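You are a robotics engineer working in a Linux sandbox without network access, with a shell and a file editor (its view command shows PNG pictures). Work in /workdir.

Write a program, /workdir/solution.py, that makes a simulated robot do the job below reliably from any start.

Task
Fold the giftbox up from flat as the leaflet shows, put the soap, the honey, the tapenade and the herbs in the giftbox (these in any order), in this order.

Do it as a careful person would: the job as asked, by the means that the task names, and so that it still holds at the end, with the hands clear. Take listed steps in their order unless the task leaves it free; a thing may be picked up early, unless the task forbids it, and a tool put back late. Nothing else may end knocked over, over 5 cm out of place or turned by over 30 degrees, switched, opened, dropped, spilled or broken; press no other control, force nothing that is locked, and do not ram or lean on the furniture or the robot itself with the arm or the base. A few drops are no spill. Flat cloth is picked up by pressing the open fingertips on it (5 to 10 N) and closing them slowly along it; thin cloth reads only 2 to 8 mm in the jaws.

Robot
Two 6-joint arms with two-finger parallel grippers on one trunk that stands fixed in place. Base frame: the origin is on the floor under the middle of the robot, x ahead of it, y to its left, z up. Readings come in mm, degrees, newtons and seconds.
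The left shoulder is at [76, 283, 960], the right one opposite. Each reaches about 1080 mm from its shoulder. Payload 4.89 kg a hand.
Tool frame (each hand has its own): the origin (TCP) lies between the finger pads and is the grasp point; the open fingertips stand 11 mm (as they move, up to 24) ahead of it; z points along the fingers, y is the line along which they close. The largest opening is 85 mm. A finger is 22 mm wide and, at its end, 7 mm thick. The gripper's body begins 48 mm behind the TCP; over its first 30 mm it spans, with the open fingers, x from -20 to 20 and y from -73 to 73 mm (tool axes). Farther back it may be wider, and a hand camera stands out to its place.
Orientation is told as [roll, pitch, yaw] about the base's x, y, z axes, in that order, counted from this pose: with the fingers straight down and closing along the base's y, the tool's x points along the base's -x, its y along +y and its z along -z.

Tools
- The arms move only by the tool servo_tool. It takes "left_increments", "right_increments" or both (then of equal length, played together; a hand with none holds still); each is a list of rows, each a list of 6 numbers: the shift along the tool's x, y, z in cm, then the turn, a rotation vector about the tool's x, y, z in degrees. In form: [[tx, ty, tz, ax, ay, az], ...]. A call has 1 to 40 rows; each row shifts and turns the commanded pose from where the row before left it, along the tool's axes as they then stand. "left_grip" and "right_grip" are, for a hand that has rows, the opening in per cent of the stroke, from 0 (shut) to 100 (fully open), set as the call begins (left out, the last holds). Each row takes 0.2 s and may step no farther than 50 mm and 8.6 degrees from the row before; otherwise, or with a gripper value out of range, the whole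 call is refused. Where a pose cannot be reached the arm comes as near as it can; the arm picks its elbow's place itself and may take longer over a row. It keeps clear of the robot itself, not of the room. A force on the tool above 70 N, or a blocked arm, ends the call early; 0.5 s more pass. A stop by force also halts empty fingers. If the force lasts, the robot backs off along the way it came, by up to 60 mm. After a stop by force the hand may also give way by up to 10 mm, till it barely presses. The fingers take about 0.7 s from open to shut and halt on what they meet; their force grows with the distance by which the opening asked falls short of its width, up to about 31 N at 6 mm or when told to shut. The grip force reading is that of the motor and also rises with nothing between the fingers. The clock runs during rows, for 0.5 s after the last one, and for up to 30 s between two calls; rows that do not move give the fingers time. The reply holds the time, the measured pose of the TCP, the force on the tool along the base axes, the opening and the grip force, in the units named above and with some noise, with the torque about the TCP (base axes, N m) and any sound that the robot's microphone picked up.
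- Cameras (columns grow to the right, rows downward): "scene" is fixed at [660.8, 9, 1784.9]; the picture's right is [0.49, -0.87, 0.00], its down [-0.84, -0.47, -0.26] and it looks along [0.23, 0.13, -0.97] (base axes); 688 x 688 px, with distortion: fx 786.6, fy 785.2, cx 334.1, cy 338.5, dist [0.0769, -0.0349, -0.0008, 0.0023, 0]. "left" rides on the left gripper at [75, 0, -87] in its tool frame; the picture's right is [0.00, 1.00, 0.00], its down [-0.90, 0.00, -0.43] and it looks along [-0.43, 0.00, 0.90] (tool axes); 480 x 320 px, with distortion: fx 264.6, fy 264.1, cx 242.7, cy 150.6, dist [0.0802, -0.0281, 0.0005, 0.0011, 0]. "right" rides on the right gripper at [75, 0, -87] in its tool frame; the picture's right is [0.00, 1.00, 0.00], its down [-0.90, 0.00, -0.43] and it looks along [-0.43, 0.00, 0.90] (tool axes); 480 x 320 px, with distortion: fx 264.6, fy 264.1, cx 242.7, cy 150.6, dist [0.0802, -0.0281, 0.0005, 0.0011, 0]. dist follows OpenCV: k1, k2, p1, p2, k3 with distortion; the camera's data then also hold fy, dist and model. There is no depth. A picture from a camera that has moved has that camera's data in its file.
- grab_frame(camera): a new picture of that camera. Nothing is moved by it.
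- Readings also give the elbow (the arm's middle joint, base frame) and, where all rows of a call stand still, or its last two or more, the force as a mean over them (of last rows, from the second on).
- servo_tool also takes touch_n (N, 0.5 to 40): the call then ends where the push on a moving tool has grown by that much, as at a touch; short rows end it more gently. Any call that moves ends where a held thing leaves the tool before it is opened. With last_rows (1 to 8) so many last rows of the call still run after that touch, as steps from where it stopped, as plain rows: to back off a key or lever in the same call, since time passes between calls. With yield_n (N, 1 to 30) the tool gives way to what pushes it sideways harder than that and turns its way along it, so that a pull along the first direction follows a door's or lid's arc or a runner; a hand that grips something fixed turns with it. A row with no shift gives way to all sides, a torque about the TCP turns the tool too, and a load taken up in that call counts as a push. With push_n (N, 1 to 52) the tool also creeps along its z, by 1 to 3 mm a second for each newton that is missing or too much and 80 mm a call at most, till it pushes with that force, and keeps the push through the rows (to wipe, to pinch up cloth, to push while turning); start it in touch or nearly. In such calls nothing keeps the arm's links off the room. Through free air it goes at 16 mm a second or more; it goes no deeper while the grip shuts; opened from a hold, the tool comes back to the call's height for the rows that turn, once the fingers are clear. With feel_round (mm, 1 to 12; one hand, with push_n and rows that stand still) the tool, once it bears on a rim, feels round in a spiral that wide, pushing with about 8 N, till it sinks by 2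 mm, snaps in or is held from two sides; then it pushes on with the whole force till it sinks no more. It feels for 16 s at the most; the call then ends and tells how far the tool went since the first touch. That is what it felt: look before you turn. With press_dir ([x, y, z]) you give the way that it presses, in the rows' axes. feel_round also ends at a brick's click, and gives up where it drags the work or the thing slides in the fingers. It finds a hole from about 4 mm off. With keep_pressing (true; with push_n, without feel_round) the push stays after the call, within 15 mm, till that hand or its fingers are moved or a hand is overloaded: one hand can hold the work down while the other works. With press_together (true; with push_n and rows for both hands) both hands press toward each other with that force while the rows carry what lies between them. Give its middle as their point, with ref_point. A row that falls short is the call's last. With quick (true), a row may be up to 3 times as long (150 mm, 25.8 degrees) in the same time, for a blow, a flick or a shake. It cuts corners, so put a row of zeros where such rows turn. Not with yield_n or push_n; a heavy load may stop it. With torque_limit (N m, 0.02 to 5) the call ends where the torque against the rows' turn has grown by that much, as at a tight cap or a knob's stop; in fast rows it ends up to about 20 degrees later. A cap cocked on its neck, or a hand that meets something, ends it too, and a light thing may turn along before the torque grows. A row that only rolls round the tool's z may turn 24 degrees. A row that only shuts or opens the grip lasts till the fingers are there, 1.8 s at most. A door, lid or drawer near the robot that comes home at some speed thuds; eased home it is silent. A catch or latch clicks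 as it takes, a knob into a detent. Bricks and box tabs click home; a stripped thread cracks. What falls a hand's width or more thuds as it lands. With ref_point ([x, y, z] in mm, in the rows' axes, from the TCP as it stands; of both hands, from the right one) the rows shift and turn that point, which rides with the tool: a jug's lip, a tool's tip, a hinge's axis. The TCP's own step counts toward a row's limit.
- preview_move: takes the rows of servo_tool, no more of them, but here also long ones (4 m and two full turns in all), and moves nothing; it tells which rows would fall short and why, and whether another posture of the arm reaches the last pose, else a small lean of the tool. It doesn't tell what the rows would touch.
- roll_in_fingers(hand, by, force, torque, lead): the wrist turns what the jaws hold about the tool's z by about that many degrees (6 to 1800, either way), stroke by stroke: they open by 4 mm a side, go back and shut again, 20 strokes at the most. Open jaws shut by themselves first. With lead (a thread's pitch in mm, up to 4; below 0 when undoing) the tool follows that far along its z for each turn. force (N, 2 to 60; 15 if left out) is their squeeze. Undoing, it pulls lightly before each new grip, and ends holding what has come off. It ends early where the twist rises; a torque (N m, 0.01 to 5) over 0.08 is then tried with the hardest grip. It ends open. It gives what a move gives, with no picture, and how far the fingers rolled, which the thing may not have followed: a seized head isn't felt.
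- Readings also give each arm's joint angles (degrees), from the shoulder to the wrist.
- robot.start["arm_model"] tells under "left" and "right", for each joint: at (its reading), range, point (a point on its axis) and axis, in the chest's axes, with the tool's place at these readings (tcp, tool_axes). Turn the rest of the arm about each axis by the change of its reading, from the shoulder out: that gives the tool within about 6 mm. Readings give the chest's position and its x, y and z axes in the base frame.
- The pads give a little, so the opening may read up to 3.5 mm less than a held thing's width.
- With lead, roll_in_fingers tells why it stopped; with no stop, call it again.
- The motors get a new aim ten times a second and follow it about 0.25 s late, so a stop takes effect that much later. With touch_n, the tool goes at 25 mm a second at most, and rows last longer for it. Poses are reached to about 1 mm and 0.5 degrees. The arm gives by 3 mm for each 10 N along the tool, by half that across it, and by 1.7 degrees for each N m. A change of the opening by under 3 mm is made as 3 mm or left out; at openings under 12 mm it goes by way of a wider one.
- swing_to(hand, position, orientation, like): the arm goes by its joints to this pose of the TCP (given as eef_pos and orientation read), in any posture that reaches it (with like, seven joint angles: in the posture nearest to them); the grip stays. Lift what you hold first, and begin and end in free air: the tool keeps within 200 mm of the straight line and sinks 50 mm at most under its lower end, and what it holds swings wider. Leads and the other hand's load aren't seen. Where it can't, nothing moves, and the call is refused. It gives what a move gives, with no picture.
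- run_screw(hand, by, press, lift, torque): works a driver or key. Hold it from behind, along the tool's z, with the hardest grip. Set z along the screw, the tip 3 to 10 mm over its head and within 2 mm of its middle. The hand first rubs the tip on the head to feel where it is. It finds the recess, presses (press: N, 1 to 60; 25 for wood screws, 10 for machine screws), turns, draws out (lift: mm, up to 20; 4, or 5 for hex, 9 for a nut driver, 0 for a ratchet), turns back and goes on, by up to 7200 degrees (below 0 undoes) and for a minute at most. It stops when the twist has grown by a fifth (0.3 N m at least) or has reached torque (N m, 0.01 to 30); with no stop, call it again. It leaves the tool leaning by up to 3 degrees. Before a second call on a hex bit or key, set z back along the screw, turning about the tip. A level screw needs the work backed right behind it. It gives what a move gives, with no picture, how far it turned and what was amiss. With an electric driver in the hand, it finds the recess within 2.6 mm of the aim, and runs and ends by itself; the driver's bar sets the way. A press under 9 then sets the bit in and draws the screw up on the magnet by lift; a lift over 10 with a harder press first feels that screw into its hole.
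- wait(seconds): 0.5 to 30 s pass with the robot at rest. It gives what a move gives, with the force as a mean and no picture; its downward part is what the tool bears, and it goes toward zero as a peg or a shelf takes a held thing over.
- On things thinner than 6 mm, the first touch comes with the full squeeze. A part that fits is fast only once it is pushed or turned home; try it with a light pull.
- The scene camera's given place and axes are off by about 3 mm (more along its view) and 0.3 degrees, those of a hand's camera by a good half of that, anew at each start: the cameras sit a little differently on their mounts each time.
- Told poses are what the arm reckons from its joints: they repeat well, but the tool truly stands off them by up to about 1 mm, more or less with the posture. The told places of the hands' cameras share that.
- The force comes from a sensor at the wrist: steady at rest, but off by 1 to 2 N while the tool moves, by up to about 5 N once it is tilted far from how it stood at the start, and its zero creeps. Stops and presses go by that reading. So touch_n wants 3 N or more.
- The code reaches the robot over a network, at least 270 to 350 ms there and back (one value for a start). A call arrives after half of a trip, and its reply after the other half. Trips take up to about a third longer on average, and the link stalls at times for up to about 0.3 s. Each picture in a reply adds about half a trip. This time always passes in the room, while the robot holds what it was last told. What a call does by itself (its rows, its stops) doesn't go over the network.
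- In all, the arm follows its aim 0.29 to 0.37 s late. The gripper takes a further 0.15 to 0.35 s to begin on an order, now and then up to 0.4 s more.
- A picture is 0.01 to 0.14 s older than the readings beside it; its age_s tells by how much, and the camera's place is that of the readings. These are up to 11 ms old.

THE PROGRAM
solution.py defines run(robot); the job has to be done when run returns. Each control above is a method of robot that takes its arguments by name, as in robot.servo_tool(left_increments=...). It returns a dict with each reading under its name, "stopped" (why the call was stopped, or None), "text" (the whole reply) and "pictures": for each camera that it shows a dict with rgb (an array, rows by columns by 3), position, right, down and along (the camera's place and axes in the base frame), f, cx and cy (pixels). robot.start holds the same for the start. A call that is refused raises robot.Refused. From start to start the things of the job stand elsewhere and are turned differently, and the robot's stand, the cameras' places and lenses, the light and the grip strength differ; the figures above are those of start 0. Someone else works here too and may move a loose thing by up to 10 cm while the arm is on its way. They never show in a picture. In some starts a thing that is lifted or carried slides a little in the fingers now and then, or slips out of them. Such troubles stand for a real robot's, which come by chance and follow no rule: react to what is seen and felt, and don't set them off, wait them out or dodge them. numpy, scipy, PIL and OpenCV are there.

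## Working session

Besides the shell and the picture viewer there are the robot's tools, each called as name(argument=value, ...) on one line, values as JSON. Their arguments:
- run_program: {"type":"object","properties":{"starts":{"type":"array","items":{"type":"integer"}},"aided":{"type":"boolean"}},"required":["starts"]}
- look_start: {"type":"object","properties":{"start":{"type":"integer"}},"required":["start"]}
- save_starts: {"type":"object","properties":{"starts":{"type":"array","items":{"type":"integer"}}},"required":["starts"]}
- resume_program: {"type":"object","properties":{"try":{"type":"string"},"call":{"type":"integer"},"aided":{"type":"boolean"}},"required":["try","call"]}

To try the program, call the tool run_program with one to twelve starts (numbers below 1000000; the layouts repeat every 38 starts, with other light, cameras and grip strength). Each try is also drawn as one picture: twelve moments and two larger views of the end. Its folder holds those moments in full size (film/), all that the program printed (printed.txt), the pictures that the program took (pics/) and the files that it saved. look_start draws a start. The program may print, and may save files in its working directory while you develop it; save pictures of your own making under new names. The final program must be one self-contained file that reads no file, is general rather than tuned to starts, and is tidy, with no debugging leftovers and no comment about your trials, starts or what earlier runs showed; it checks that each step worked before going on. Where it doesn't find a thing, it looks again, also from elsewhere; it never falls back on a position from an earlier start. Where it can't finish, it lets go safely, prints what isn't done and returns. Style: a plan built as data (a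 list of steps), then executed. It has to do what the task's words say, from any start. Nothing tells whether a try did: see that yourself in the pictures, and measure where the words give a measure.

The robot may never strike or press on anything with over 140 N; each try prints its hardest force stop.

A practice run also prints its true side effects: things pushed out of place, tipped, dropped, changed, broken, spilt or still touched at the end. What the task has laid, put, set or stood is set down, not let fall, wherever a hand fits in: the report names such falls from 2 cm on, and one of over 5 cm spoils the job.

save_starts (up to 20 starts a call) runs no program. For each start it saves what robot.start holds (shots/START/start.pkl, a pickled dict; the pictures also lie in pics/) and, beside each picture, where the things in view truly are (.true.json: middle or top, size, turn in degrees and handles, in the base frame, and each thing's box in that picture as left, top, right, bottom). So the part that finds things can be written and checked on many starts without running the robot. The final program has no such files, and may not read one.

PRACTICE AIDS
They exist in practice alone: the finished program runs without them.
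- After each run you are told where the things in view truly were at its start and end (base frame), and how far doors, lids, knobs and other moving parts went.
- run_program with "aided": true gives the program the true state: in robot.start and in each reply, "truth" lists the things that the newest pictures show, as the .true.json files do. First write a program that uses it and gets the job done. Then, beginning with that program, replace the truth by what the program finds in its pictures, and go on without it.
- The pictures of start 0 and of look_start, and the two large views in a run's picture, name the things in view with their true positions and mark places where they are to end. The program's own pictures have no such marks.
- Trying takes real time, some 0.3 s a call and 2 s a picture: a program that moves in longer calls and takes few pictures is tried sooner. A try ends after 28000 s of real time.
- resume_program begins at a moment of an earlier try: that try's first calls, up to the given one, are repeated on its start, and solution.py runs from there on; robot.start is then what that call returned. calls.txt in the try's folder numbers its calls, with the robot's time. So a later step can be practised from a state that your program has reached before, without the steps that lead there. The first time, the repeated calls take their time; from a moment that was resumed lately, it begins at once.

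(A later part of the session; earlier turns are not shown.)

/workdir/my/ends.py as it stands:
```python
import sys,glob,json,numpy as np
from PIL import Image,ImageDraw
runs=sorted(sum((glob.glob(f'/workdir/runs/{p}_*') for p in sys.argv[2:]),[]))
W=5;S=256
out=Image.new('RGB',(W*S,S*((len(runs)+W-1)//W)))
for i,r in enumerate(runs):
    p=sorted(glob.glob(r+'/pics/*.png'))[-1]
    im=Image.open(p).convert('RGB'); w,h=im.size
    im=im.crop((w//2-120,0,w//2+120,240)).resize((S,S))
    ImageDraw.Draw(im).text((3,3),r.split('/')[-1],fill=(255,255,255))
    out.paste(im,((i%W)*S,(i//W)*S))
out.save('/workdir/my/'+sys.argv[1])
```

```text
truly, at the start (base frame, mm): giftbox middle [755.0, -12.0, 766.0], turned -90.0 degrees; soap middle [943.0, 158.0, 786.0], turned -76.0 degrees; giftbox inside top [759.0, -12.0, 767.0], turned -90.0 degrees; honey middle [945.0, 268.0, 796.0], turned -91.0 degrees; tapenade middle [936.0, -192.0, 796.0], turned -91.0 degrees; herbs middle [938.0, -82.0, 798.0], turned -91.0 degrees; giftbox right front ear middle [674.0, -127.0, 766.0], turned to 0.0 degrees (shut 90.0, open 0.0); giftbox right inner wall middle [756.0, -173.0, 766.0], turned to 0.0 degrees (shut 90.0, open 0.0); giftbox right wall top middle [756.0, -149.0, 766.0], turned to 0.0 degrees (shut 90.0, open 0.0); giftbox right outer wall middle [755.0, -125.0, 766.0], turned to 0.0 degrees (shut 90.0, open 0.0); giftbox front wall middle [672.0, -12.0, 766.0], turned to 0.0 degrees (shut 90.0, open 0.0); giftbox left front ear middle [674.0, 103.0, 766.0], turned to 0.0 degrees (shut 90.0, open 0.0); giftbox right back ear middle [837.0, -127.0, 766.0], turned to 0.0 degrees (shut 90.0, open 0.0); giftbox left inner wall middle [755.0, 149.0, 766.0], turned to 0.0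 degrees (shut 90.0, open 0.0); giftbox left wall top middle [755.0, 125.0, 766.0], turned to 0.0 degrees (shut 90.0, open 0.0); giftbox left outer wall middle [755.0, 101.0, 766.0], turned to 0.0 degrees (shut 90.0, open 0.0)
truly, at the end (base frame, mm): giftbox middle [689.0, 49.0, 766.0], turned 89.0 degrees; soap middle [715.0, 76.0, 780.0], turned -91.0 degrees; giftbox inside top [685.0, 49.0, 767.0], turned 89.0 degrees; honey middle [712.0, 4.0, 790.0], turned -92.0 degrees; tapenade middle [660.0, 4.0, 790.0], turned -92.0 degrees; herbs middle [663.0, 86.0, 792.0], turned -92.0 degrees; giftbox left wall top middle [687.0, -40.0, 810.0], turned to 89.0 degrees (shut 90.0, open 0.0); giftbox right wall top middle [690.0, 138.0, 810.0], turned to 88.5 degrees (shut 90.0, open 0.0); giftbox left outer wall middle [687.0, -42.0, 788.0], turned to 89.4 degrees (shut 90.0, open 0.0); giftbox right outer wall middle [690.0, 140.0, 788.0], turned to 89.4 degrees (shut 90.0, open 0.0); giftbox left inner wall middle [687.0, -37.0, 788.0], turned to 90.0 degrees (shut 90.0, open 0.0); giftbox right inner wall middle [690.0, 135.0, 788.0], turned to 90.6 degrees (shut 90.0, open 0.0); giftbox back wall middle [628.0, 50.0, 788.0], turned to 89.9 degrees (shut 90.0, open 0.0); giftbox front wall middle [750.0, 48.0, 788.0], turned to 90.4 degrees (shut 90.0, open 0.0)
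truly, parts that move: giftbox right front ear turns from 90 (shut) to 0 (open) degrees: 0 at the start, -13.3 to 155.4 on the way, 89.5 at the end; giftbox right inner wall turns from 90 (shut) to 0 (open) degrees: 0 at the start, 0 to 104.9 on the way, 90.6 at the end; giftbox right wall top turns from 90 (shut) to 0 (open) degrees: 0 at the start, 0 to 103.4 on the way, 88.5 at the end; giftbox right outer wall turns from 90 (shut) to 0 (open) degrees: 0 at the start, 0 to 90.1 on the way, 89.4 at the end; giftbox front wall turns from 90 (shut) to 0 (open) degrees: 0 at the start, 0 to 144.2 on the way, 90.4 at the end; giftbox left front ear turns from 90 (shut) to 0 (open) degrees: 0 at the start, -13.3 to 157.6 on the way, 89.5 at the end; giftbox right back ear turns from 90 (shut) to 0 (open) degrees: 0 at the start, -10.5 to 159.8 on the way, 89.5 at the end; giftbox left inner wall turns from 90 (shut) to 0 (open) degrees: 0 at the start, 0 to 92.3 on the way, 90 at the end
The job is done.

start 7789: the program ran to its end; ended at 736 s after 323 calls; force stops 0; side effects: none; picture: runs/077_start7789/film.png
truly, at the start (base frame, mm): giftbox middle [775.0, 44.0, 766.0], turned -101.0 degrees; soap middle [993.0, 162.0, 786.0], turned -79.0 degrees; giftbox inside top [779.0, 43.0, 767.0], turned -101.0 degrees; honey middle [1001.0, 271.0, 796.0], turned -94.0 degrees; tapenade middle [971.0, -192.0, 796.0], turned -97.0 degrees; herbs middle [984.0, -83.0, 798.0], turned -97.0 degrees; giftbox right inner wall middle [743.0, -114.0, 766.0], turned to 0.0 degrees (shut 90.0, open 0.0); giftbox right wall top middle [748.0, -90.0, 766.0], turned to 0.0 degrees (shut 90.0, open 0.0); giftbox right outer wall middle [752.0, -66.0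, 766.0], turned to 0.0 degrees (shut 90.0, open 0.0); giftbox right front ear middle [672.0, -52.0, 766.0], turned to 0.0 degrees (shut 90.0, open 0.0); giftbox right back ear middle [832.0, -85.0, 766.0], turned to 0.0 degrees (shut 90.0, open 0.0); giftbox left front ear middle [718.0, 173.0, 766.0], turned to 0.0 degrees (shut 90.0, open 0.0); giftbox left inner wall middle [807.0, 202.0, 766.0], turned to 0.0 degrees (shut 90.0, open 0.0); giftbox left wall top middle [802.0, 179.0, 766.0], turned to 0.0 degrees (shut 90.0, open 0.0); giftbox left outer wall middle [797.0, 155.0, 766.0], turned to 0.0 degrees (shut 90.0, open 0.0); giftbox front wall middle [693.0, 61.0, 766.0], turned to 0.0 degrees (shut 90.0, open 0.0)
truly, at the end (base frame, mm): giftbox middle [738.0, 47.0, 766.0], turned 89.0 degrees; soap middle [764.0, 75.0, 780.0], turned -92.0 degrees; giftbox inside top [734.0, 47.0, 767.0], turned 89.0 degrees; honey middle [761.0, 2.0, 790.0], turned -95.0 degrees; tapenade middle [709.0, 3.0, 790.0], turned -98.0 degrees; herbs middle [711.0, 83.0, 792.0], turned -98.0 degrees; giftbox left wall top middle [736.0, -42.0, 810.0], turned to 88.2 degrees (shut 90.0, open 0.0); giftbox right wall top middle [740.0, 136.0, 810.0], turned to 88.5 degrees (shut 90.0, open 0.0); giftbox left outer wall middle [736.0, -44.0, 788.0], turned to 89.4 degrees (shut 90.0, open 0.0); giftbox left inner wall middle [736.0, -39.0, 788.0], turned to 90.8 degrees (shut 90.0, open 0.0); giftbox right outer wall middle [740.0, 138.0, 788.0], turned to 89.4 degrees (shut 90.0, open 0.0); giftbox right inner wall middle [740.0, 133.0, 788.0], turned to 90.6 degrees (shut 90.0, open 0.0); giftbox back wall middle [677.0, 48.0, 788.0], turned to 90.0 degrees (shut 90.0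, open 0.0)
truly, parts that move: giftbox right inner wall turns from 90 (shut) to 0 (open) degrees: 0 at the start, 0 to 106.8 on the way, 90.6 at the end; giftbox right wall top turns from 90 (shut) to 0 (open) degrees: 0 at the start, 0 to 103.3 on the way, 88.5 at the end; giftbox right outer wall turns from 90 (shut) to 0 (open) degrees: 0 at the start, 0 to 90 on the way, 89.4 at the end; giftbox right front ear turns from 90 (shut) to 0 (open) degrees: 0 at the start, -11.7 to 155.2 on the way, 89.5 at the end; giftbox right back ear turns from 90 (shut) to 0 (open) degrees: 0 at the start, -11.3 to 157.8 on the way, 89.5 at the end; giftbox left front ear turns from 90 (shut) to 0 (open) degrees: 0 at the start, -11.7 to 156.8 on the way, 89.5 at the end; giftbox left inner wall turns from 90 (shut) to 0 (open) degrees: 0 at the start, 0 to 94.1 on the way, 90.8 at the end; giftbox left wall top turns from 90 (shut) to 0 (open) degrees: 0 at the start, 0 to 103.7 on the way, 88.2 at the end
The job is done.

start 7790: the program ran to its end; ended at 724 s after 323 calls; force stops 0; side effects: none; picture: runs/077_start7790/film.png
truly, at the start (base frame, mm): giftbox middle [806.0, 87.0, 766.0], turned -96.0 degrees; soap middle [1000.0, 224.0, 786.0], turned -74.0 degrees; giftbox inside top [810.0, 87.0, 767.0], turned -96.0 degrees; honey middle [998.0, 334.0, 796.0], turned -89.0 degrees; tapenade middle [986.0, -142.0, 796.0], turned -91.0 degrees; herbs middle [988.0, -32.0, 798.0], turned -91.0 degrees; giftbox right front ear middle [713.0, -19.0, 766.0], turned to 0.0 degrees (shut 90.0, open 0.0); giftbox right inner wall middle [789.0, -73.0, 766.0], turned to 0.0 degrees (shut 90.0, open 0.0); giftbox right wall top middle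 [792.0, -49.0, 766.0], turned to 0.0 degrees (shut 90.0, open 0.0); giftbox left front ear middle [737.0, 210.0, 766.0], turned to 0.0 degrees (shut 90.0, open 0.0); giftbox right outer wall middle [794.0, -25.0, 766.0], turned to 0.0 degrees (shut 90.0, open 0.0); giftbox left inner wall middle [823.0, 247.0, 766.0], turned to 0.0 degrees (shut 90.0, open 0.0); giftbox front wall middle [723.0, 96.0, 766.0], turned to 0.0 degrees (shut 90.0, open 0.0); giftbox left wall top middle [821.0, 224.0, 766.0], turned to 0.0 degrees (shut 90.0, open 0.0); giftbox left outer wall middle [818.0, 199.0, 766.0], turned to 0.0 degrees (shut 90.0, open 0.0); giftbox right back ear middle [875.0, -36.0, 766.0], turned to 0.0 degrees (shut 90.0, open 0.0)
truly, at the end (base frame, mm): giftbox middle [738.0, 49.0, 766.0], turned 89.0 degrees; soap middle [765.0, 75.0, 780.0], turned -91.0 degrees; giftbox inside top [734.0, 49.0, 767.0], turned 89.0 degrees; honey middle [763.0, 3.0, 790.0], turned -90.0 degrees; tapenade middle [710.0, 5.0, 790.0], turned -92.0 degrees; herbs middle [710.0, 85.0, 792.0], turned -92.0 degrees; giftbox left wall top middle [737.0, -40.0, 810.0], turned to 88.5 degrees (shut 90.0, open 0.0); giftbox right wall top middle [740.0, 138.0, 810.0], turned to 88.5 degrees (shut 90.0, open 0.0); giftbox left outer wall middle [737.0, -42.0, 788.0], turned to 89.4 degrees (shut 90.0, open 0.0); giftbox left inner wall middle [737.0, -37.0, 788.0], turned to 90.5 degrees (shut 90.0, open 0.0); giftbox right outer wall middle [740.0, 140.0, 788.0], turned to 89.4 degrees (shut 90.0, open 0.0); giftbox right inner wall middle [740.0, 135.0, 788.0], turned to 90.5 degrees (shut 90.0, open 0.0); giftbox back wall middle [677.0, 50.0, 788.0], turned to 90.3 degrees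 (shut 90.0, open 0.0)
truly, parts that move: giftbox right front ear turns from 90 (shut) to 0 (open) degrees: 0 at the start, -9.1 to 156 on the way, 89.5 at the end; giftbox right inner wall turns from 90 (shut) to 0 (open) degrees: 0 at the start, 0 to 104.5 on the way, 90.5 at the end; giftbox right wall top turns from 90 (shut) to 0 (open) degrees: 0 at the start, 0 to 103.3 on the way, 88.5 at the end; giftbox left front ear turns from 90 (shut) to 0 (open) degrees: 0 at the start, -9.1 to 157.4 on the way, 89.5 at the end; giftbox right outer wall turns from 90 (shut) to 0 (open) degrees: 0 at the start, 0 to 90.1 on the way, 89.4 at the end; giftbox left inner wall turns from 90 (shut) to 0 (open) degrees: 0 at the start, 0 to 94.6 on the way, 90.5 at the end; giftbox front wall turns from 90 (shut) to 0 (open) degrees: 0 at the start, 0 to 142.2 on the way, 89.4 at the end; giftbox left wall top turns from 90 (shut) to 0 (open) degrees: 0 at the start, 0 to 104.1 on the way, 88.5 at the end
The job is done.

start 7830: the program ran to its end; ended at 731 s after 338 calls; force stops 0; side effects: none; picture: runs/077_start7830/film.png
truly, at the start (base frame, mm): giftbox middle [730.0, 195.0, 766.0], turned -118.0 degrees; soap middle [948.0, 258.0, 786.0], turned -71.0 degrees; giftbox inside top [734.0, 193.0, 767.0], turned -118.0 degrees; honey middle [940.0, 367.0, 796.0], turned -86.0 degrees; tapenade middle [936.0, -92.0, 796.0], turned -91.0 degrees; herbs middle [938.0, 18.0, 798.0], turned -91.0 degrees; giftbox right inner wall middle [654.0, 53.0, 766.0], turned to 0.0 degrees (shut 90.0, open 0.0); giftbox right wall top middle [665.0, 74.0, 766.0], turned to 0.0 degrees (shut 90.0, open 0.0); giftbox front wall middle [657.0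, 235.0, 766.0], turned to 0.0 degrees (shut 90.0, open 0.0); giftbox left front ear middle [713.0, 335.0, 766.0], turned to 0.0 degrees (shut 90.0, open 0.0); giftbox right outer wall middle [677.0, 96.0, 766.0], turned to 0.0 degrees (shut 90.0, open 0.0); giftbox right front ear middle [604.0, 133.0, 766.0], turned to 0.0 degrees (shut 90.0, open 0.0); giftbox right back ear middle [747.0, 55.0, 766.0], turned to 0.0 degrees (shut 90.0, open 0.0); giftbox left outer wall middle [784.0, 295.0, 766.0], turned to 0.0 degrees (shut 90.0, open 0.0); giftbox left wall top middle [795.0, 316.0, 766.0], turned to 0.0 degrees (shut 90.0, open 0.0); giftbox left inner wall middle [807.0, 337.0, 766.0], turned to 0.0 degrees (shut 90.0, open 0.0)
truly, at the end (base frame, mm): giftbox middle [686.0, 49.0, 766.0], turned 90.0 degrees; soap middle [713.0, 77.0, 780.0], turned -91.0 degrees; giftbox inside top [682.0, 49.0, 767.0], turned 90.0 degrees; honey middle [711.0, 6.0, 790.0], turned -85.0 degrees; tapenade middle [657.0, 3.0, 790.0], turned -92.0 degrees; herbs middle [658.0, 86.0, 792.0], turned -92.0 degrees; giftbox left wall top middle [686.0, -40.0, 810.0], turned to 88.5 degrees (shut 90.0, open 0.0); giftbox right wall top middle [686.0, 138.0, 810.0], turned to 88.5 degrees (shut 90.0, open 0.0); giftbox left outer wall middle [686.0, -42.0, 788.0], turned to 89.4 degrees (shut 90.0, open 0.0); giftbox right outer wall middle [687.0, 140.0, 788.0], turned to 89.4 degrees (shut 90.0, open 0.0); giftbox left inner wall middle [686.0, -37.0, 788.0], turned to 90.6 degrees (shut 90.0, open 0.0); giftbox right inner wall middle [686.0, 135.0, 788.0], turned to 90.6 degrees (shut 90.0, open 0.0); giftbox back wall middle [625.0, 49.0, 788.0], turned to 90.4 degrees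 (shut 90.0, open 0.0); gift tray middle [945.0, 308.0, 771.0], turned -86.0 degrees; giftbox front wall middle [747.0, 49.0, 788.0], turned to 89.8 degrees (shut 90.0, open 0.0)
truly, parts that move: giftbox right inner wall turns from 90 (shut) to 0 (open) degrees: 0 at the start, 0 to 104.9 on the way, 90.6 at the end; giftbox right wall top turns from 90 (shut) to 0 (open) degrees: 0 at the start, 0 to 102.7 on the way, 88.5 at the end; giftbox front wall turns from 90 (shut) to 0 (open) degrees: 0 at the start, 0 to 143.3 on the way, 89.8 at the end; giftbox left front ear turns from 90 (shut) to 0 (open) degrees: 0 at the start, -11.3 to 157.2 on the way, 89.5 at the end; giftbox right outer wall turns from 90 (shut) to 0 (open) degrees: 0 at the start, 0 to 89.8 on the way, 89.4 at the end; giftbox right front ear turns from 90 (shut) to 0 (open) degrees: 0 at the start, -11.3 to 155.5 on the way, 89.5 at the end; giftbox right back ear turns from 90 (shut) to 0 (open) degrees: 0 at the start, -12.5 to 157.4 on the way, 89.5 at the end; giftbox left outer wall turns from 90 (shut) to 0 (open) degrees: 0 at the start, 0 to 90.6 on the way, 89.4 at the end
The job is done.

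start 7869: the program ran to its end; ended at 759 s after 331 calls; force stops 0; side effects: none; picture: runs/077_start7869/film.png
truly, at the start (base frame, mm): giftbox middle [812.0, 113.0, 766.0], turned -90.0 degrees; soap middle [995.0, 256.0, 786.0], turned -75.0 degrees; giftbox inside top [816.0, 113.0, 767.0], turned -90.0 degrees; honey middle [996.0, 366.0, 796.0], turned -90.0 degrees; tapenade middle [986.0, -92.0, 796.0], turned -91.0 degrees; herbs middle [988.0, 18.0, 798.0], turned -91.0 degrees; giftbox left front ear middle [731.0, 228.0, 766.0], turned to 0.0 degrees (shut 90.0, open 0.0); giftbox left inner wall middle [813.0, 274.0, 766.0], turned to 0.0 degrees (shut 90.0, open 0.0); giftbox right front ear middle [730.0, -2.0, 766.0], turned to 0.0 degrees (shut 90.0, open 0.0); giftbox left wall top middle [813.0, 250.0, 766.0], turned to 0.0 degrees (shut 90.0, open 0.0); giftbox right inner wall middle [812.0, -49.0, 766.0], turned to 0.0 degrees (shut 90.0, open 0.0); giftbox right wall top middle [812.0, -25.0, 766.0], turned to 0.0 degrees (shut 90.0, open 0.0); giftbox left outer wall middle [813.0, 226.0, 766.0], turned to 0.0 degrees (shut 90.0, open 0.0); giftbox right outer wall middle [812.0, 0.0, 766.0], turned to 0.0 degrees (shut 90.0, open 0.0); giftbox left back ear middle [894.0, 227.0, 766.0], turned to 0.0 degrees (shut 90.0, open 0.0); giftbox front wall middle [729.0, 113.0, 766.0], turned to 0.0 degrees (shut 90.0, open 0.0)
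truly, at the end (base frame, mm): giftbox middle [739.0, 50.0, 766.0], turned 90.0 degrees; soap middle [763.0, 79.0, 780.0], turned -91.0 degrees; giftbox inside top [735.0, 50.0, 767.0], turned 90.0 degrees; honey middle [765.0, 7.0, 790.0], turned -90.0 degrees; tapenade middle [711.0, 5.0, 790.0], turned -91.0 degrees; herbs middle [711.0, 87.0, 792.0], turned -92.0 degrees; giftbox right wall top middle [739.0, 139.0, 810.0], turned to 88.3 degrees (shut 90.0, open 0.0); giftbox left wall top middle [738.0, -39.0, 810.0], turned to 88.8 degrees (shut 90.0, open 0.0); giftbox right outer wall middle [740.0, 141.0, 788.0], turned to 89.4 degrees (shut 90.0, open 0.0); giftbox left outer wall middle [738.0, -41.0, 788.0], turned to 89.4 degrees (shut 90.0, open 0.0); giftbox right inner wall middle [739.0, 136.0, 788.0], turned to 91.2 degrees (shut 90.0, open 0.0); giftbox left inner wall middle [738.0, -36.0, 788.0], turned to 90.2 degrees (shut 90.0, open 0.0); giftbox back wall middle [678.0, 50.0, 788.0], turned to 90.3 degrees (shut 90.0, open 0.0)
truly, parts that move: giftbox left front ear turns from 90 (shut) to 0 (open) degrees: 0 at the start, -10.7 to 156.8 on the way, 89.5 at the end; giftbox left inner wall turns from 90 (shut) to 0 (open) degrees: 0 at the start, 0 to 106.4 on the way, 90.2 at the end; giftbox right front ear turns from 90 (shut) to 0 (open) degrees: 0 at the start, -10.7 to 155.9 on the way, 89.5 at the end; giftbox left wall top turns from 90 (shut) to 0 (open) degrees: 0 at the start, 0 to 104.7 on the way, 88.8 at the end; giftbox right inner wall turns from 90 (shut) to 0 (open) degrees: 0 at the start, 0 to 92.4 on the way, 91.2 at the end; giftbox right wall top turns from 90 (shut) to 0 (open) degrees: 0 at the start, 0 to 102.9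 on the way, 88.3 at the end; giftbox left outer wall turns from 90 (shut) to 0 (open) degrees: 0 at the start, 0 to 90.6 on the way, 89.4 at the end; giftbox right outer wall turns from 90 (shut) to 0 (open) degrees: 0 at the start, 0 to 89.7 on the way, 89.4 at the end
The job is done.

start 7908: the program ran to its end; ended at 703 s after 325 calls; force stops 0; side effects: none; picture: runs/077_start7908/film.png
truly, at the start (base frame, mm): giftbox middle [783.0, 53.0, 766.0], turned -81.0 degrees; soap middle [993.0, 158.0, 786.0], turned -76.0 degrees; giftbox inside top [787.0, 54.0, 767.0], turned -81.0 degrees; honey middle [995.0, 268.0, 796.0], turned -91.0 degrees; tapenade middle [982.0, -191.0, 796.0], turned -97.0 degrees; herbs middle [995.0, -82.0, 798.0], turned -97.0 degrees; giftbox left front ear middle [684.0, 154.0, 766.0], turned to 0.0 degrees (shut 90.0, open 0.0); giftbox left inner wall middle [757.0, 212.0, 766.0], turned to 0.0 degrees (shut 90.0, open 0.0); giftbox left wall top middle [761.0, 189.0, 766.0], turned to 0.0 degrees (shut 90.0, open 0.0); giftbox left outer wall middle [765.0, 165.0, 766.0], turned to 0.0 degrees (shut 90.0, open 0.0); giftbox right front ear middle [721.0, -73.0, 766.0], turned to 0.0 degrees (shut 90.0, open 0.0); giftbox front wall middle [701.0, 40.0, 766.0], turned to 0.0 degrees (shut 90.0, open 0.0); giftbox left back ear middle [845.0, 180.0, 766.0], turned to 0.0 degrees (shut 90.0, open 0.0); giftbox right inner wall middle [809.0, -106.0, 766.0], turned to 0.0 degrees (shut 90.0, open 0.0); giftbox right wall top middle [805.0, -82.0, 766.0], turned to 0.0 degrees (shut 90.0, open 0.0); giftbox right outer wall middle [801.0, -58.0, 766.0], turned to 0.0 degrees (shut 90.0, open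 0.0)
truly, at the end (base frame, mm): giftbox middle [736.0, 47.0, 766.0], turned 89.0 degrees; soap middle [761.0, 74.0, 780.0], turned -91.0 degrees; giftbox inside top [732.0, 47.0, 767.0], turned 89.0 degrees; honey middle [761.0, 2.0, 790.0], turned -92.0 degrees; tapenade middle [707.0, 2.0, 790.0], turned -97.0 degrees; herbs middle [710.0, 83.0, 792.0], turned -97.0 degrees; giftbox left wall top middle [735.0, -42.0, 810.0], turned to 88.9 degrees (shut 90.0, open 0.0); giftbox right wall top middle [738.0, 136.0, 810.0], turned to 88.5 degrees (shut 90.0, open 0.0); giftbox left outer wall middle [735.0, -44.0, 788.0], turned to 89.4 degrees (shut 90.0, open 0.0); giftbox left inner wall middle [735.0, -39.0, 788.0], turned to 90.2 degrees (shut 90.0, open 0.0); giftbox right outer wall middle [738.0, 138.0, 788.0], turned to 89.4 degrees (shut 90.0, open 0.0); giftbox right inner wall middle [738.0, 133.0, 788.0], turned to 90.6 degrees (shut 90.0, open 0.0); giftbox back wall middle [675.0, 48.0, 788.0], turned to 90.1 degrees (shut 90.0, open 0.0)
truly, parts that move: giftbox left front ear turns from 90 (shut) to 0 (open) degrees: 0 at the start, -12.3 to 158.2 on the way, 89.5 at the end; giftbox left inner wall turns from 90 (shut) to 0 (open) degrees: 0 at the start, 0 to 107 on the way, 90.2 at the end; giftbox left wall top turns from 90 (shut) to 0 (open) degrees: 0 at the start, 0 to 103.6 on the way, 88.9 at the end; giftbox left outer wall turns from 90 (shut) to 0 (open) degrees: 0 at the start, 0 to 90.6 on the way, 89.4 at the end; giftbox right front ear turns from 90 (shut) to 0 (open) degrees: 0 at the start, -12.3 to 153.8 on the way, 89.5 at the end; giftbox front wall turns from 90 (shut) to 0 (open) degrees: 0 at the start, 0 to 143.7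 on the way, 90.2 at the end; giftbox left back ear turns from 90 (shut) to 0 (open) degrees: 0 at the start, -11.8 to 161.4 on the way, 89.5 at the end; giftbox right inner wall turns from 90 (shut) to 0 (open) degrees: 0 at the start, 0 to 103.4 on the way, 90.6 at the end
The job is done.

start 7948: the program ran to its end; ended at 772 s after 351 calls; force stops 0; side effects: none; picture: runs/077_start7948/film.png
truly, at the start (base frame, mm): giftbox middle [817.0, 30.0, 766.0], turned -80.0 degrees; soap middle [999.0, 174.0, 786.0], turned -73.0 degrees; giftbox inside top [821.0, 31.0, 767.0], turned -80.0 degrees; honey middle [995.0, 284.0, 796.0], turned -88.0 degrees; tapenade middle [986.0, -192.0, 796.0], turned -91.0 degrees; herbs middle [988.0, -82.0, 798.0], turned -91.0 degrees; giftbox right front ear middle [757.0, -97.0, 766.0], turned to 0.0 degrees (shut 90.0, open 0.0); giftbox right inner wall middle [845.0, -128.0, 766.0], turned to 0.0 degrees (shut 90.0, open 0.0); giftbox right wall top middle [841.0, -105.0, 766.0], turned to 0.0 degrees (shut 90.0, open 0.0); giftbox right outer wall middle [837.0, -81.0, 766.0], turned to 0.0 degrees (shut 90.0, open 0.0); giftbox left front ear middle [717.0, 129.0, 766.0], turned to 0.0 degrees (shut 90.0, open 0.0); giftbox front wall middle [735.0, 16.0, 766.0], turned to 0.0 degrees (shut 90.0, open 0.0); giftbox left inner wall middle [789.0, 189.0, 766.0], turned to 0.0 degrees (shut 90.0, open 0.0); giftbox left wall top middle [793.0, 166.0, 766.0], turned to 0.0 degrees (shut 90.0, open 0.0); giftbox left outer wall middle [798.0, 142.0, 766.0], turned to 0.0 degrees (shut 90.0, open 0.0); giftbox right back ear middle [917.0, -69.0, 766.0], turned to 0.0 degrees (shut 90.0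, open 0.0)
truly, at the end (base frame, mm): giftbox middle [740.0, 50.0, 766.0], turned 89.0 degrees; soap middle [766.0, 77.0, 780.0], turned -91.0 degrees; giftbox inside top [736.0, 50.0, 767.0], turned 89.0 degrees; honey middle [764.0, 6.0, 790.0], turned -89.0 degrees; tapenade middle [711.0, 5.0, 790.0], turned -92.0 degrees; herbs middle [711.0, 87.0, 792.0], turned -100.0 degrees; giftbox left wall top middle [738.0, -39.0, 810.0], turned to 89.0 degrees (shut 90.0, open 0.0); giftbox right wall top middle [741.0, 139.0, 810.0], turned to 88.5 degrees (shut 90.0, open 0.0); giftbox left outer wall middle [738.0, -41.0, 788.0], turned to 89.4 degrees (shut 90.0, open 0.0); giftbox right outer wall middle [741.0, 141.0, 788.0], turned to 89.4 degrees (shut 90.0, open 0.0); giftbox left inner wall middle [738.0, -36.0, 788.0], turned to 90.0 degrees (shut 90.0, open 0.0); giftbox back wall middle [679.0, 51.0, 788.0], turned to 89.7 degrees (shut 90.0, open 0.0)
truly, parts that move: giftbox right front ear turns from 90 (shut) to 0 (open) degrees: 0 at the start, -15.1 to 156.7 on the way, 89.5 at the end; giftbox right inner wall turns from 90 (shut) to 0 (open) degrees: 0 at the start, 0 to 106.2 on the way, 90.6 at the end; giftbox right wall top turns from 90 (shut) to 0 (open) degrees: 0 at the start, 0 to 103.4 on the way, 88.5 at the end; giftbox right outer wall turns from 90 (shut) to 0 (open) degrees: 0 at the start, 0 to 90.1 on the way, 89.4 at the end; giftbox left front ear turns from 90 (shut) to 0 (open) degrees: 0 at the start, -15.1 to 158.9 on the way, 89.5 at the end; giftbox front wall turns from 90 (shut) to 0 (open) degrees: 0 at the start, 0 to 145.1 on the way, 90.2 at the end; giftbox left inner wall turns from 90 (shut) to 0 (open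) degrees: 0 at the start, 0 to 107.5 on the way, 90 at the end; giftbox left wall top turns from 90 (shut) to 0 (open) degrees: 0 at the start, 0 to 103.9 on the way, 89 at the end
Trouble when trying to put the herbs in the giftbox: the herbs slipped out.
The job is done.

start 7989: the program ran to its end; ended at 788 s after 345 calls; force stops 0; side effects: none; picture: runs/077_start7989/film.png
truly, at the start (base frame, mm): giftbox middle [794.0, 12.0, 766.0], turned -121.0 degrees; soap middle [989.0, 161.0, 786.0], turned -72.0 degrees; giftbox inside top [797.0, 10.0, 767.0], turned -121.0 degrees; honey middle [984.0, 271.0, 796.0], turned -87.0 degrees; tapenade middle [991.0, -190.0, 796.0], turned -87.0 degrees; herbs middle [985.0, -81.0, 798.0], turned -87.0 degrees; giftbox left front ear middle [783.0, 152.0, 766.0], turned to 0.0 degrees (shut 90.0, open 0.0); giftbox right inner wall middle [711.0, -127.0, 766.0], turned to 0.0 degrees (shut 90.0, open 0.0); giftbox front wall middle [723.0, 54.0, 766.0], turned to 0.0 degrees (shut 90.0, open 0.0); giftbox left inner wall middle [877.0, 150.0, 766.0], turned to 0.0 degrees (shut 90.0, open 0.0); giftbox left wall top middle [864.0, 129.0, 766.0], turned to 0.0 degrees (shut 90.0, open 0.0); giftbox left outer wall middle [852.0, 108.0, 766.0], turned to 0.0 degrees (shut 90.0, open 0.0); giftbox right wall top middle [723.0, -106.0, 766.0], turned to 0.0 degrees (shut 90.0, open 0.0); giftbox right front ear middle [665.0, -45.0, 766.0], turned to 0.0 degrees (shut 90.0, open 0.0); giftbox right outer wall middle [736.0, -85.0, 766.0], turned to 0.0 degrees (shut 90.0, open 0.0); giftbox right back ear middle [805.0, -129.0, 766.0], turned to 0.0 degrees (shut 90.0, open 0.0)
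truly, at the end (base frame, mm): giftbox middle [743.0, 48.0, 766.0], turned 89.0 degrees; soap middle [769.0, 76.0, 780.0], turned -91.0 degrees; giftbox inside top [739.0, 48.0, 767.0], turned 89.0 degrees; honey middle [768.0, 5.0, 790.0], turned -88.0 degrees; tapenade middle [713.0, 4.0, 790.0], turned -82.0 degrees; herbs middle [716.0, 83.0, 792.0], turned -87.0 degrees; giftbox left wall top middle [742.0, -41.0, 810.0], turned to 88.6 degrees (shut 90.0, open 0.0); giftbox right wall top middle [744.0, 137.0, 810.0], turned to 88.5 degrees (shut 90.0, open 0.0); giftbox left outer wall middle [742.0, -43.0, 788.0], turned to 89.4 degrees (shut 90.0, open 0.0); giftbox left inner wall middle [742.0, -38.0, 788.0], turned to 90.4 degrees (shut 90.0, open 0.0); giftbox right outer wall middle [744.0, 139.0, 788.0], turned to 89.4 degrees (shut 90.0, open 0.0); giftbox right inner wall middle [744.0, 134.0, 788.0], turned to 90.6 degrees (shut 90.0, open 0.0); giftbox back wall middle [682.0, 49.0, 788.0], turned to 90.1 degrees (shut 90.0, open 0.0)
truly, parts that move: giftbox left front ear turns from 90 (shut) to 0 (open) degrees: 0 at the start, -15 to 158.7 on the way, 89.5 at the end; giftbox right inner wall turns from 90 (shut) to 0 (open) degrees: 0 at the start, 0 to 98.5 on the way, 90.6 at the end; giftbox front wall turns from 90 (shut) to 0 (open) degrees: 0 at the start, 0 to 145 on the way, 90.6 at the end; giftbox left inner wall turns from 90 (shut) to 0 (open) degrees: 0 at the start, 0 to 105.9 on the way, 90.4 at the end; giftbox left wall top turns from 90 (shut) to 0 (open) degrees: 0 at the start, 0 to 104.2 on the way, 88.6 at the end; giftbox left outer wall turns from 90 (shut) to 0 (open) degrees: 0 at the start, 0 to 90.6 on the way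, 89.4 at the end; giftbox right wall top turns from 90 (shut) to 0 (open) degrees: 0 at the start, 0 to 103.3 on the way, 88.5 at the end; giftbox right front ear turns from 90 (shut) to 0 (open) degrees: 0 at the start, -15 to 155.3 on the way, 89.5 at the end
The job is done.

start 8037: the program ran to its end; ended at 705 s after 322 calls; force stops 0; side effects: none; picture: runs/077_start8037/film.png
truly, at the start (base frame, mm): giftbox middle [731.0, 15.0, 766.0], turned -98.0 degrees; soap middle [915.0, 248.0, 786.0], turned 103.0 degrees; giftbox inside top [735.0, 14.0, 767.0], turned -98.0 degrees; honey middle [911.0, 138.0, 796.0], turned 88.0 degrees; tapenade middle [936.0, -142.0, 796.0], turned -91.0 degrees; herbs middle [938.0, -32.0, 798.0], turned -91.0 degrees; giftbox right front ear middle [634.0, -88.0, 766.0], turned to 0.0 degrees (shut 90.0, open 0.0); giftbox left front ear middle [666.0, 140.0, 766.0], turned to 0.0 degrees (shut 90.0, open 0.0); giftbox right inner wall middle [708.0, -145.0, 766.0], turned to 0.0 degrees (shut 90.0, open 0.0); giftbox right wall top middle [712.0, -121.0, 766.0], turned to 0.0 degrees (shut 90.0, open 0.0); giftbox right outer wall middle [715.0, -97.0, 766.0], turned to 0.0 degrees (shut 90.0, open 0.0); giftbox front wall middle [649.0, 26.0, 766.0], turned to 0.0 degrees (shut 90.0, open 0.0); giftbox left inner wall middle [754.0, 174.0, 766.0], turned to 0.0 degrees (shut 90.0, open 0.0); giftbox right back ear middle [796.0, -111.0, 766.0], turned to 0.0 degrees (shut 90.0, open 0.0); giftbox left wall top middle [750.0, 151.0, 766.0], turned to 0.0 degrees (shut 90.0, open 0.0); giftbox left outer wall middle [747.0, 126.0, 766.0], turned to 0.0 degrees (shut 90.0, open 0.0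)
truly, at the end (base frame, mm): giftbox middle [689.0, 48.0, 766.0], turned 89.0 degrees; soap middle [715.0, 74.0, 780.0], turned 88.0 degrees; giftbox inside top [685.0, 48.0, 767.0], turned 89.0 degrees; honey middle [714.0, 3.0, 790.0], turned 87.0 degrees; tapenade middle [659.0, 4.0, 790.0], turned -93.0 degrees; herbs middle [663.0, 85.0, 792.0], turned -93.0 degrees; giftbox left wall top middle [687.0, -41.0, 810.0], turned to 88.7 degrees (shut 90.0, open 0.0); giftbox right wall top middle [691.0, 137.0, 810.0], turned to 88.5 degrees (shut 90.0, open 0.0); giftbox left outer wall middle [687.0, -43.0, 788.0], turned to 89.4 degrees (shut 90.0, open 0.0); giftbox left inner wall middle [687.0, -38.0, 788.0], turned to 90.4 degrees (shut 90.0, open 0.0); giftbox right outer wall middle [691.0, 139.0, 788.0], turned to 89.4 degrees (shut 90.0, open 0.0); giftbox right inner wall middle [690.0, 134.0, 788.0], turned to 90.5 degrees (shut 90.0, open 0.0); giftbox back wall middle [628.0, 49.0, 788.0], turned to 90.3 degrees (shut 90.0, open 0.0); giftbox front wall middle [750.0, 47.0, 788.0], turned to 89.4 degrees (shut 90.0, open 0.0)
truly, parts that move: giftbox right front ear turns from 90 (shut) to 0 (open) degrees: 0 at the start, -11.1 to 156.8 on the way, 89.5 at the end; giftbox left front ear turns from 90 (shut) to 0 (open) degrees: 0 at the start, -11.1 to 158.8 on the way, 89.5 at the end; giftbox right inner wall turns from 90 (shut) to 0 (open) degrees: 0 at the start, 0 to 102.1 on the way, 90.5 at the end; giftbox right wall top turns from 90 (shut) to 0 (open) degrees: 0 at the start, 0 to 103.5 on the way, 88.5 at the end; giftbox right outer wall turns from 90 (shut) to 0 (open) degrees: 0 at the start, 0 to 90.1 on the way, 89.4 at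 the end; giftbox front wall turns from 90 (shut) to 0 (open) degrees: 0 at the start, 0 to 143.2 on the way, 89.4 at the end; giftbox left inner wall turns from 90 (shut) to 0 (open) degrees: 0 at the start, 0 to 98 on the way, 90.4 at the end; giftbox right back ear turns from 90 (shut) to 0 (open) degrees: 0 at the start, -12.9 to 157 on the way, 89.5 at the end
The job is done.
```

```bash
cd /workdir; python3 my/ends.py ends_077.png 077; cmp solution.py runs/077_start8037/solution.py && echo "solution.py is the tried version"; grep -n -E "open\(|pickle|truth|^def run" solution.py; cp -r src my/src_bak_077
```

```text
solution.py is the tried version
1402:def run(robot):
```

View /workdir/my/ends_077.png

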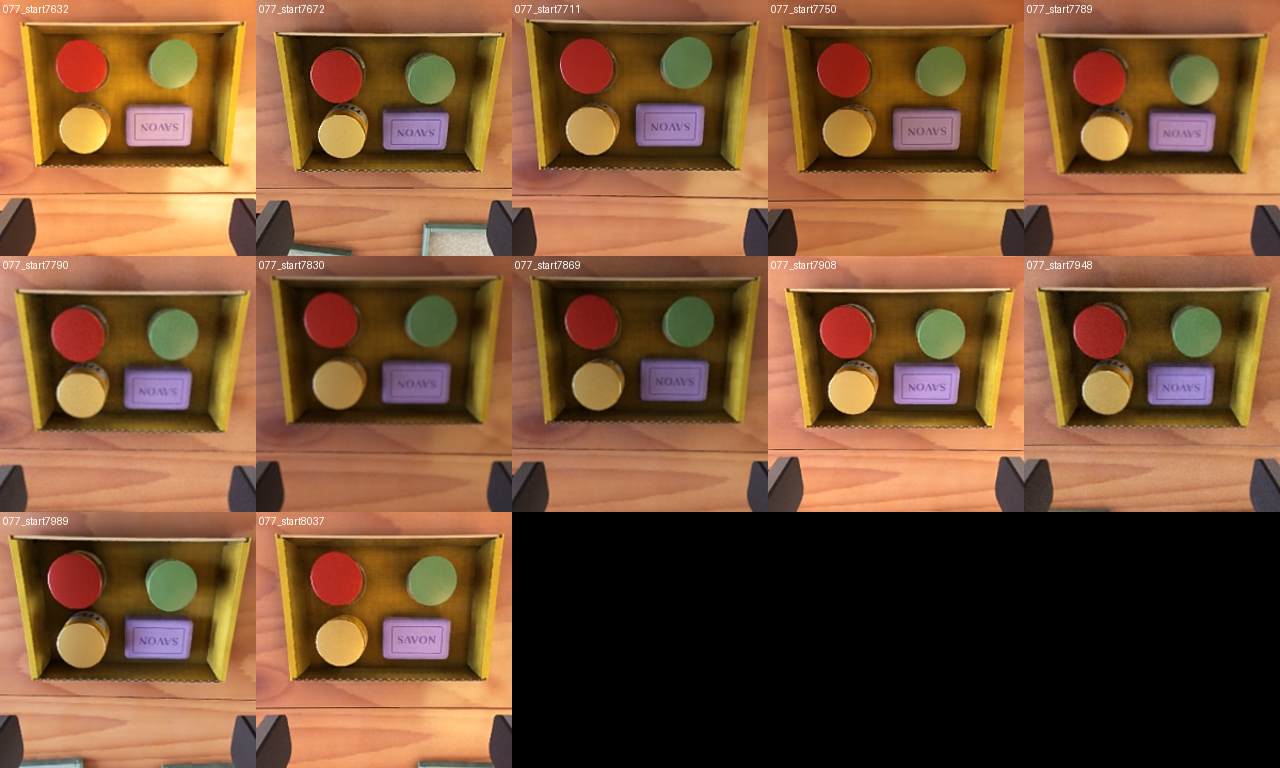

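View /workdir/runs/077_start7948/film.png

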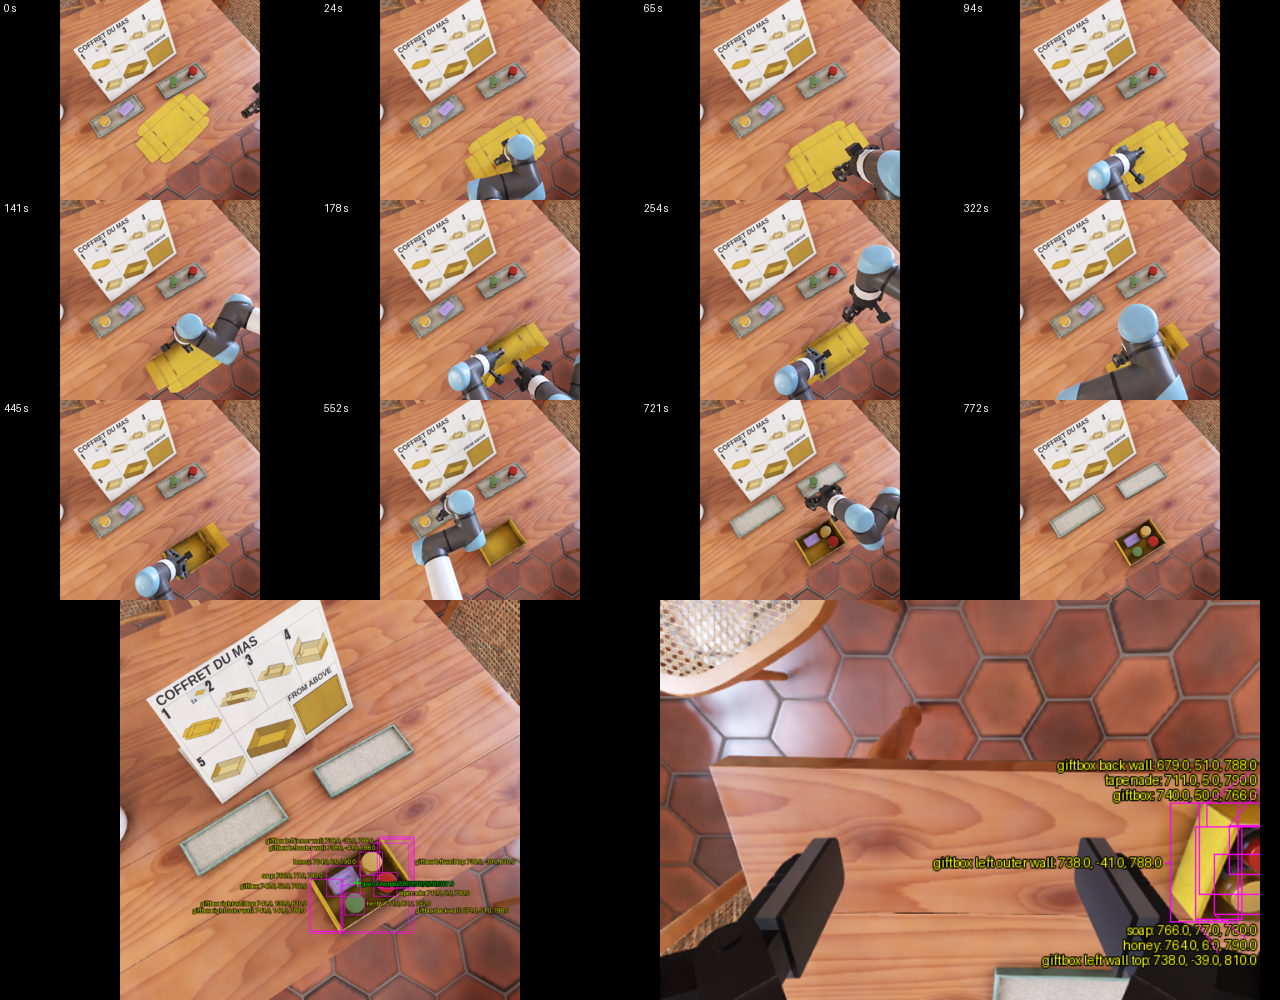

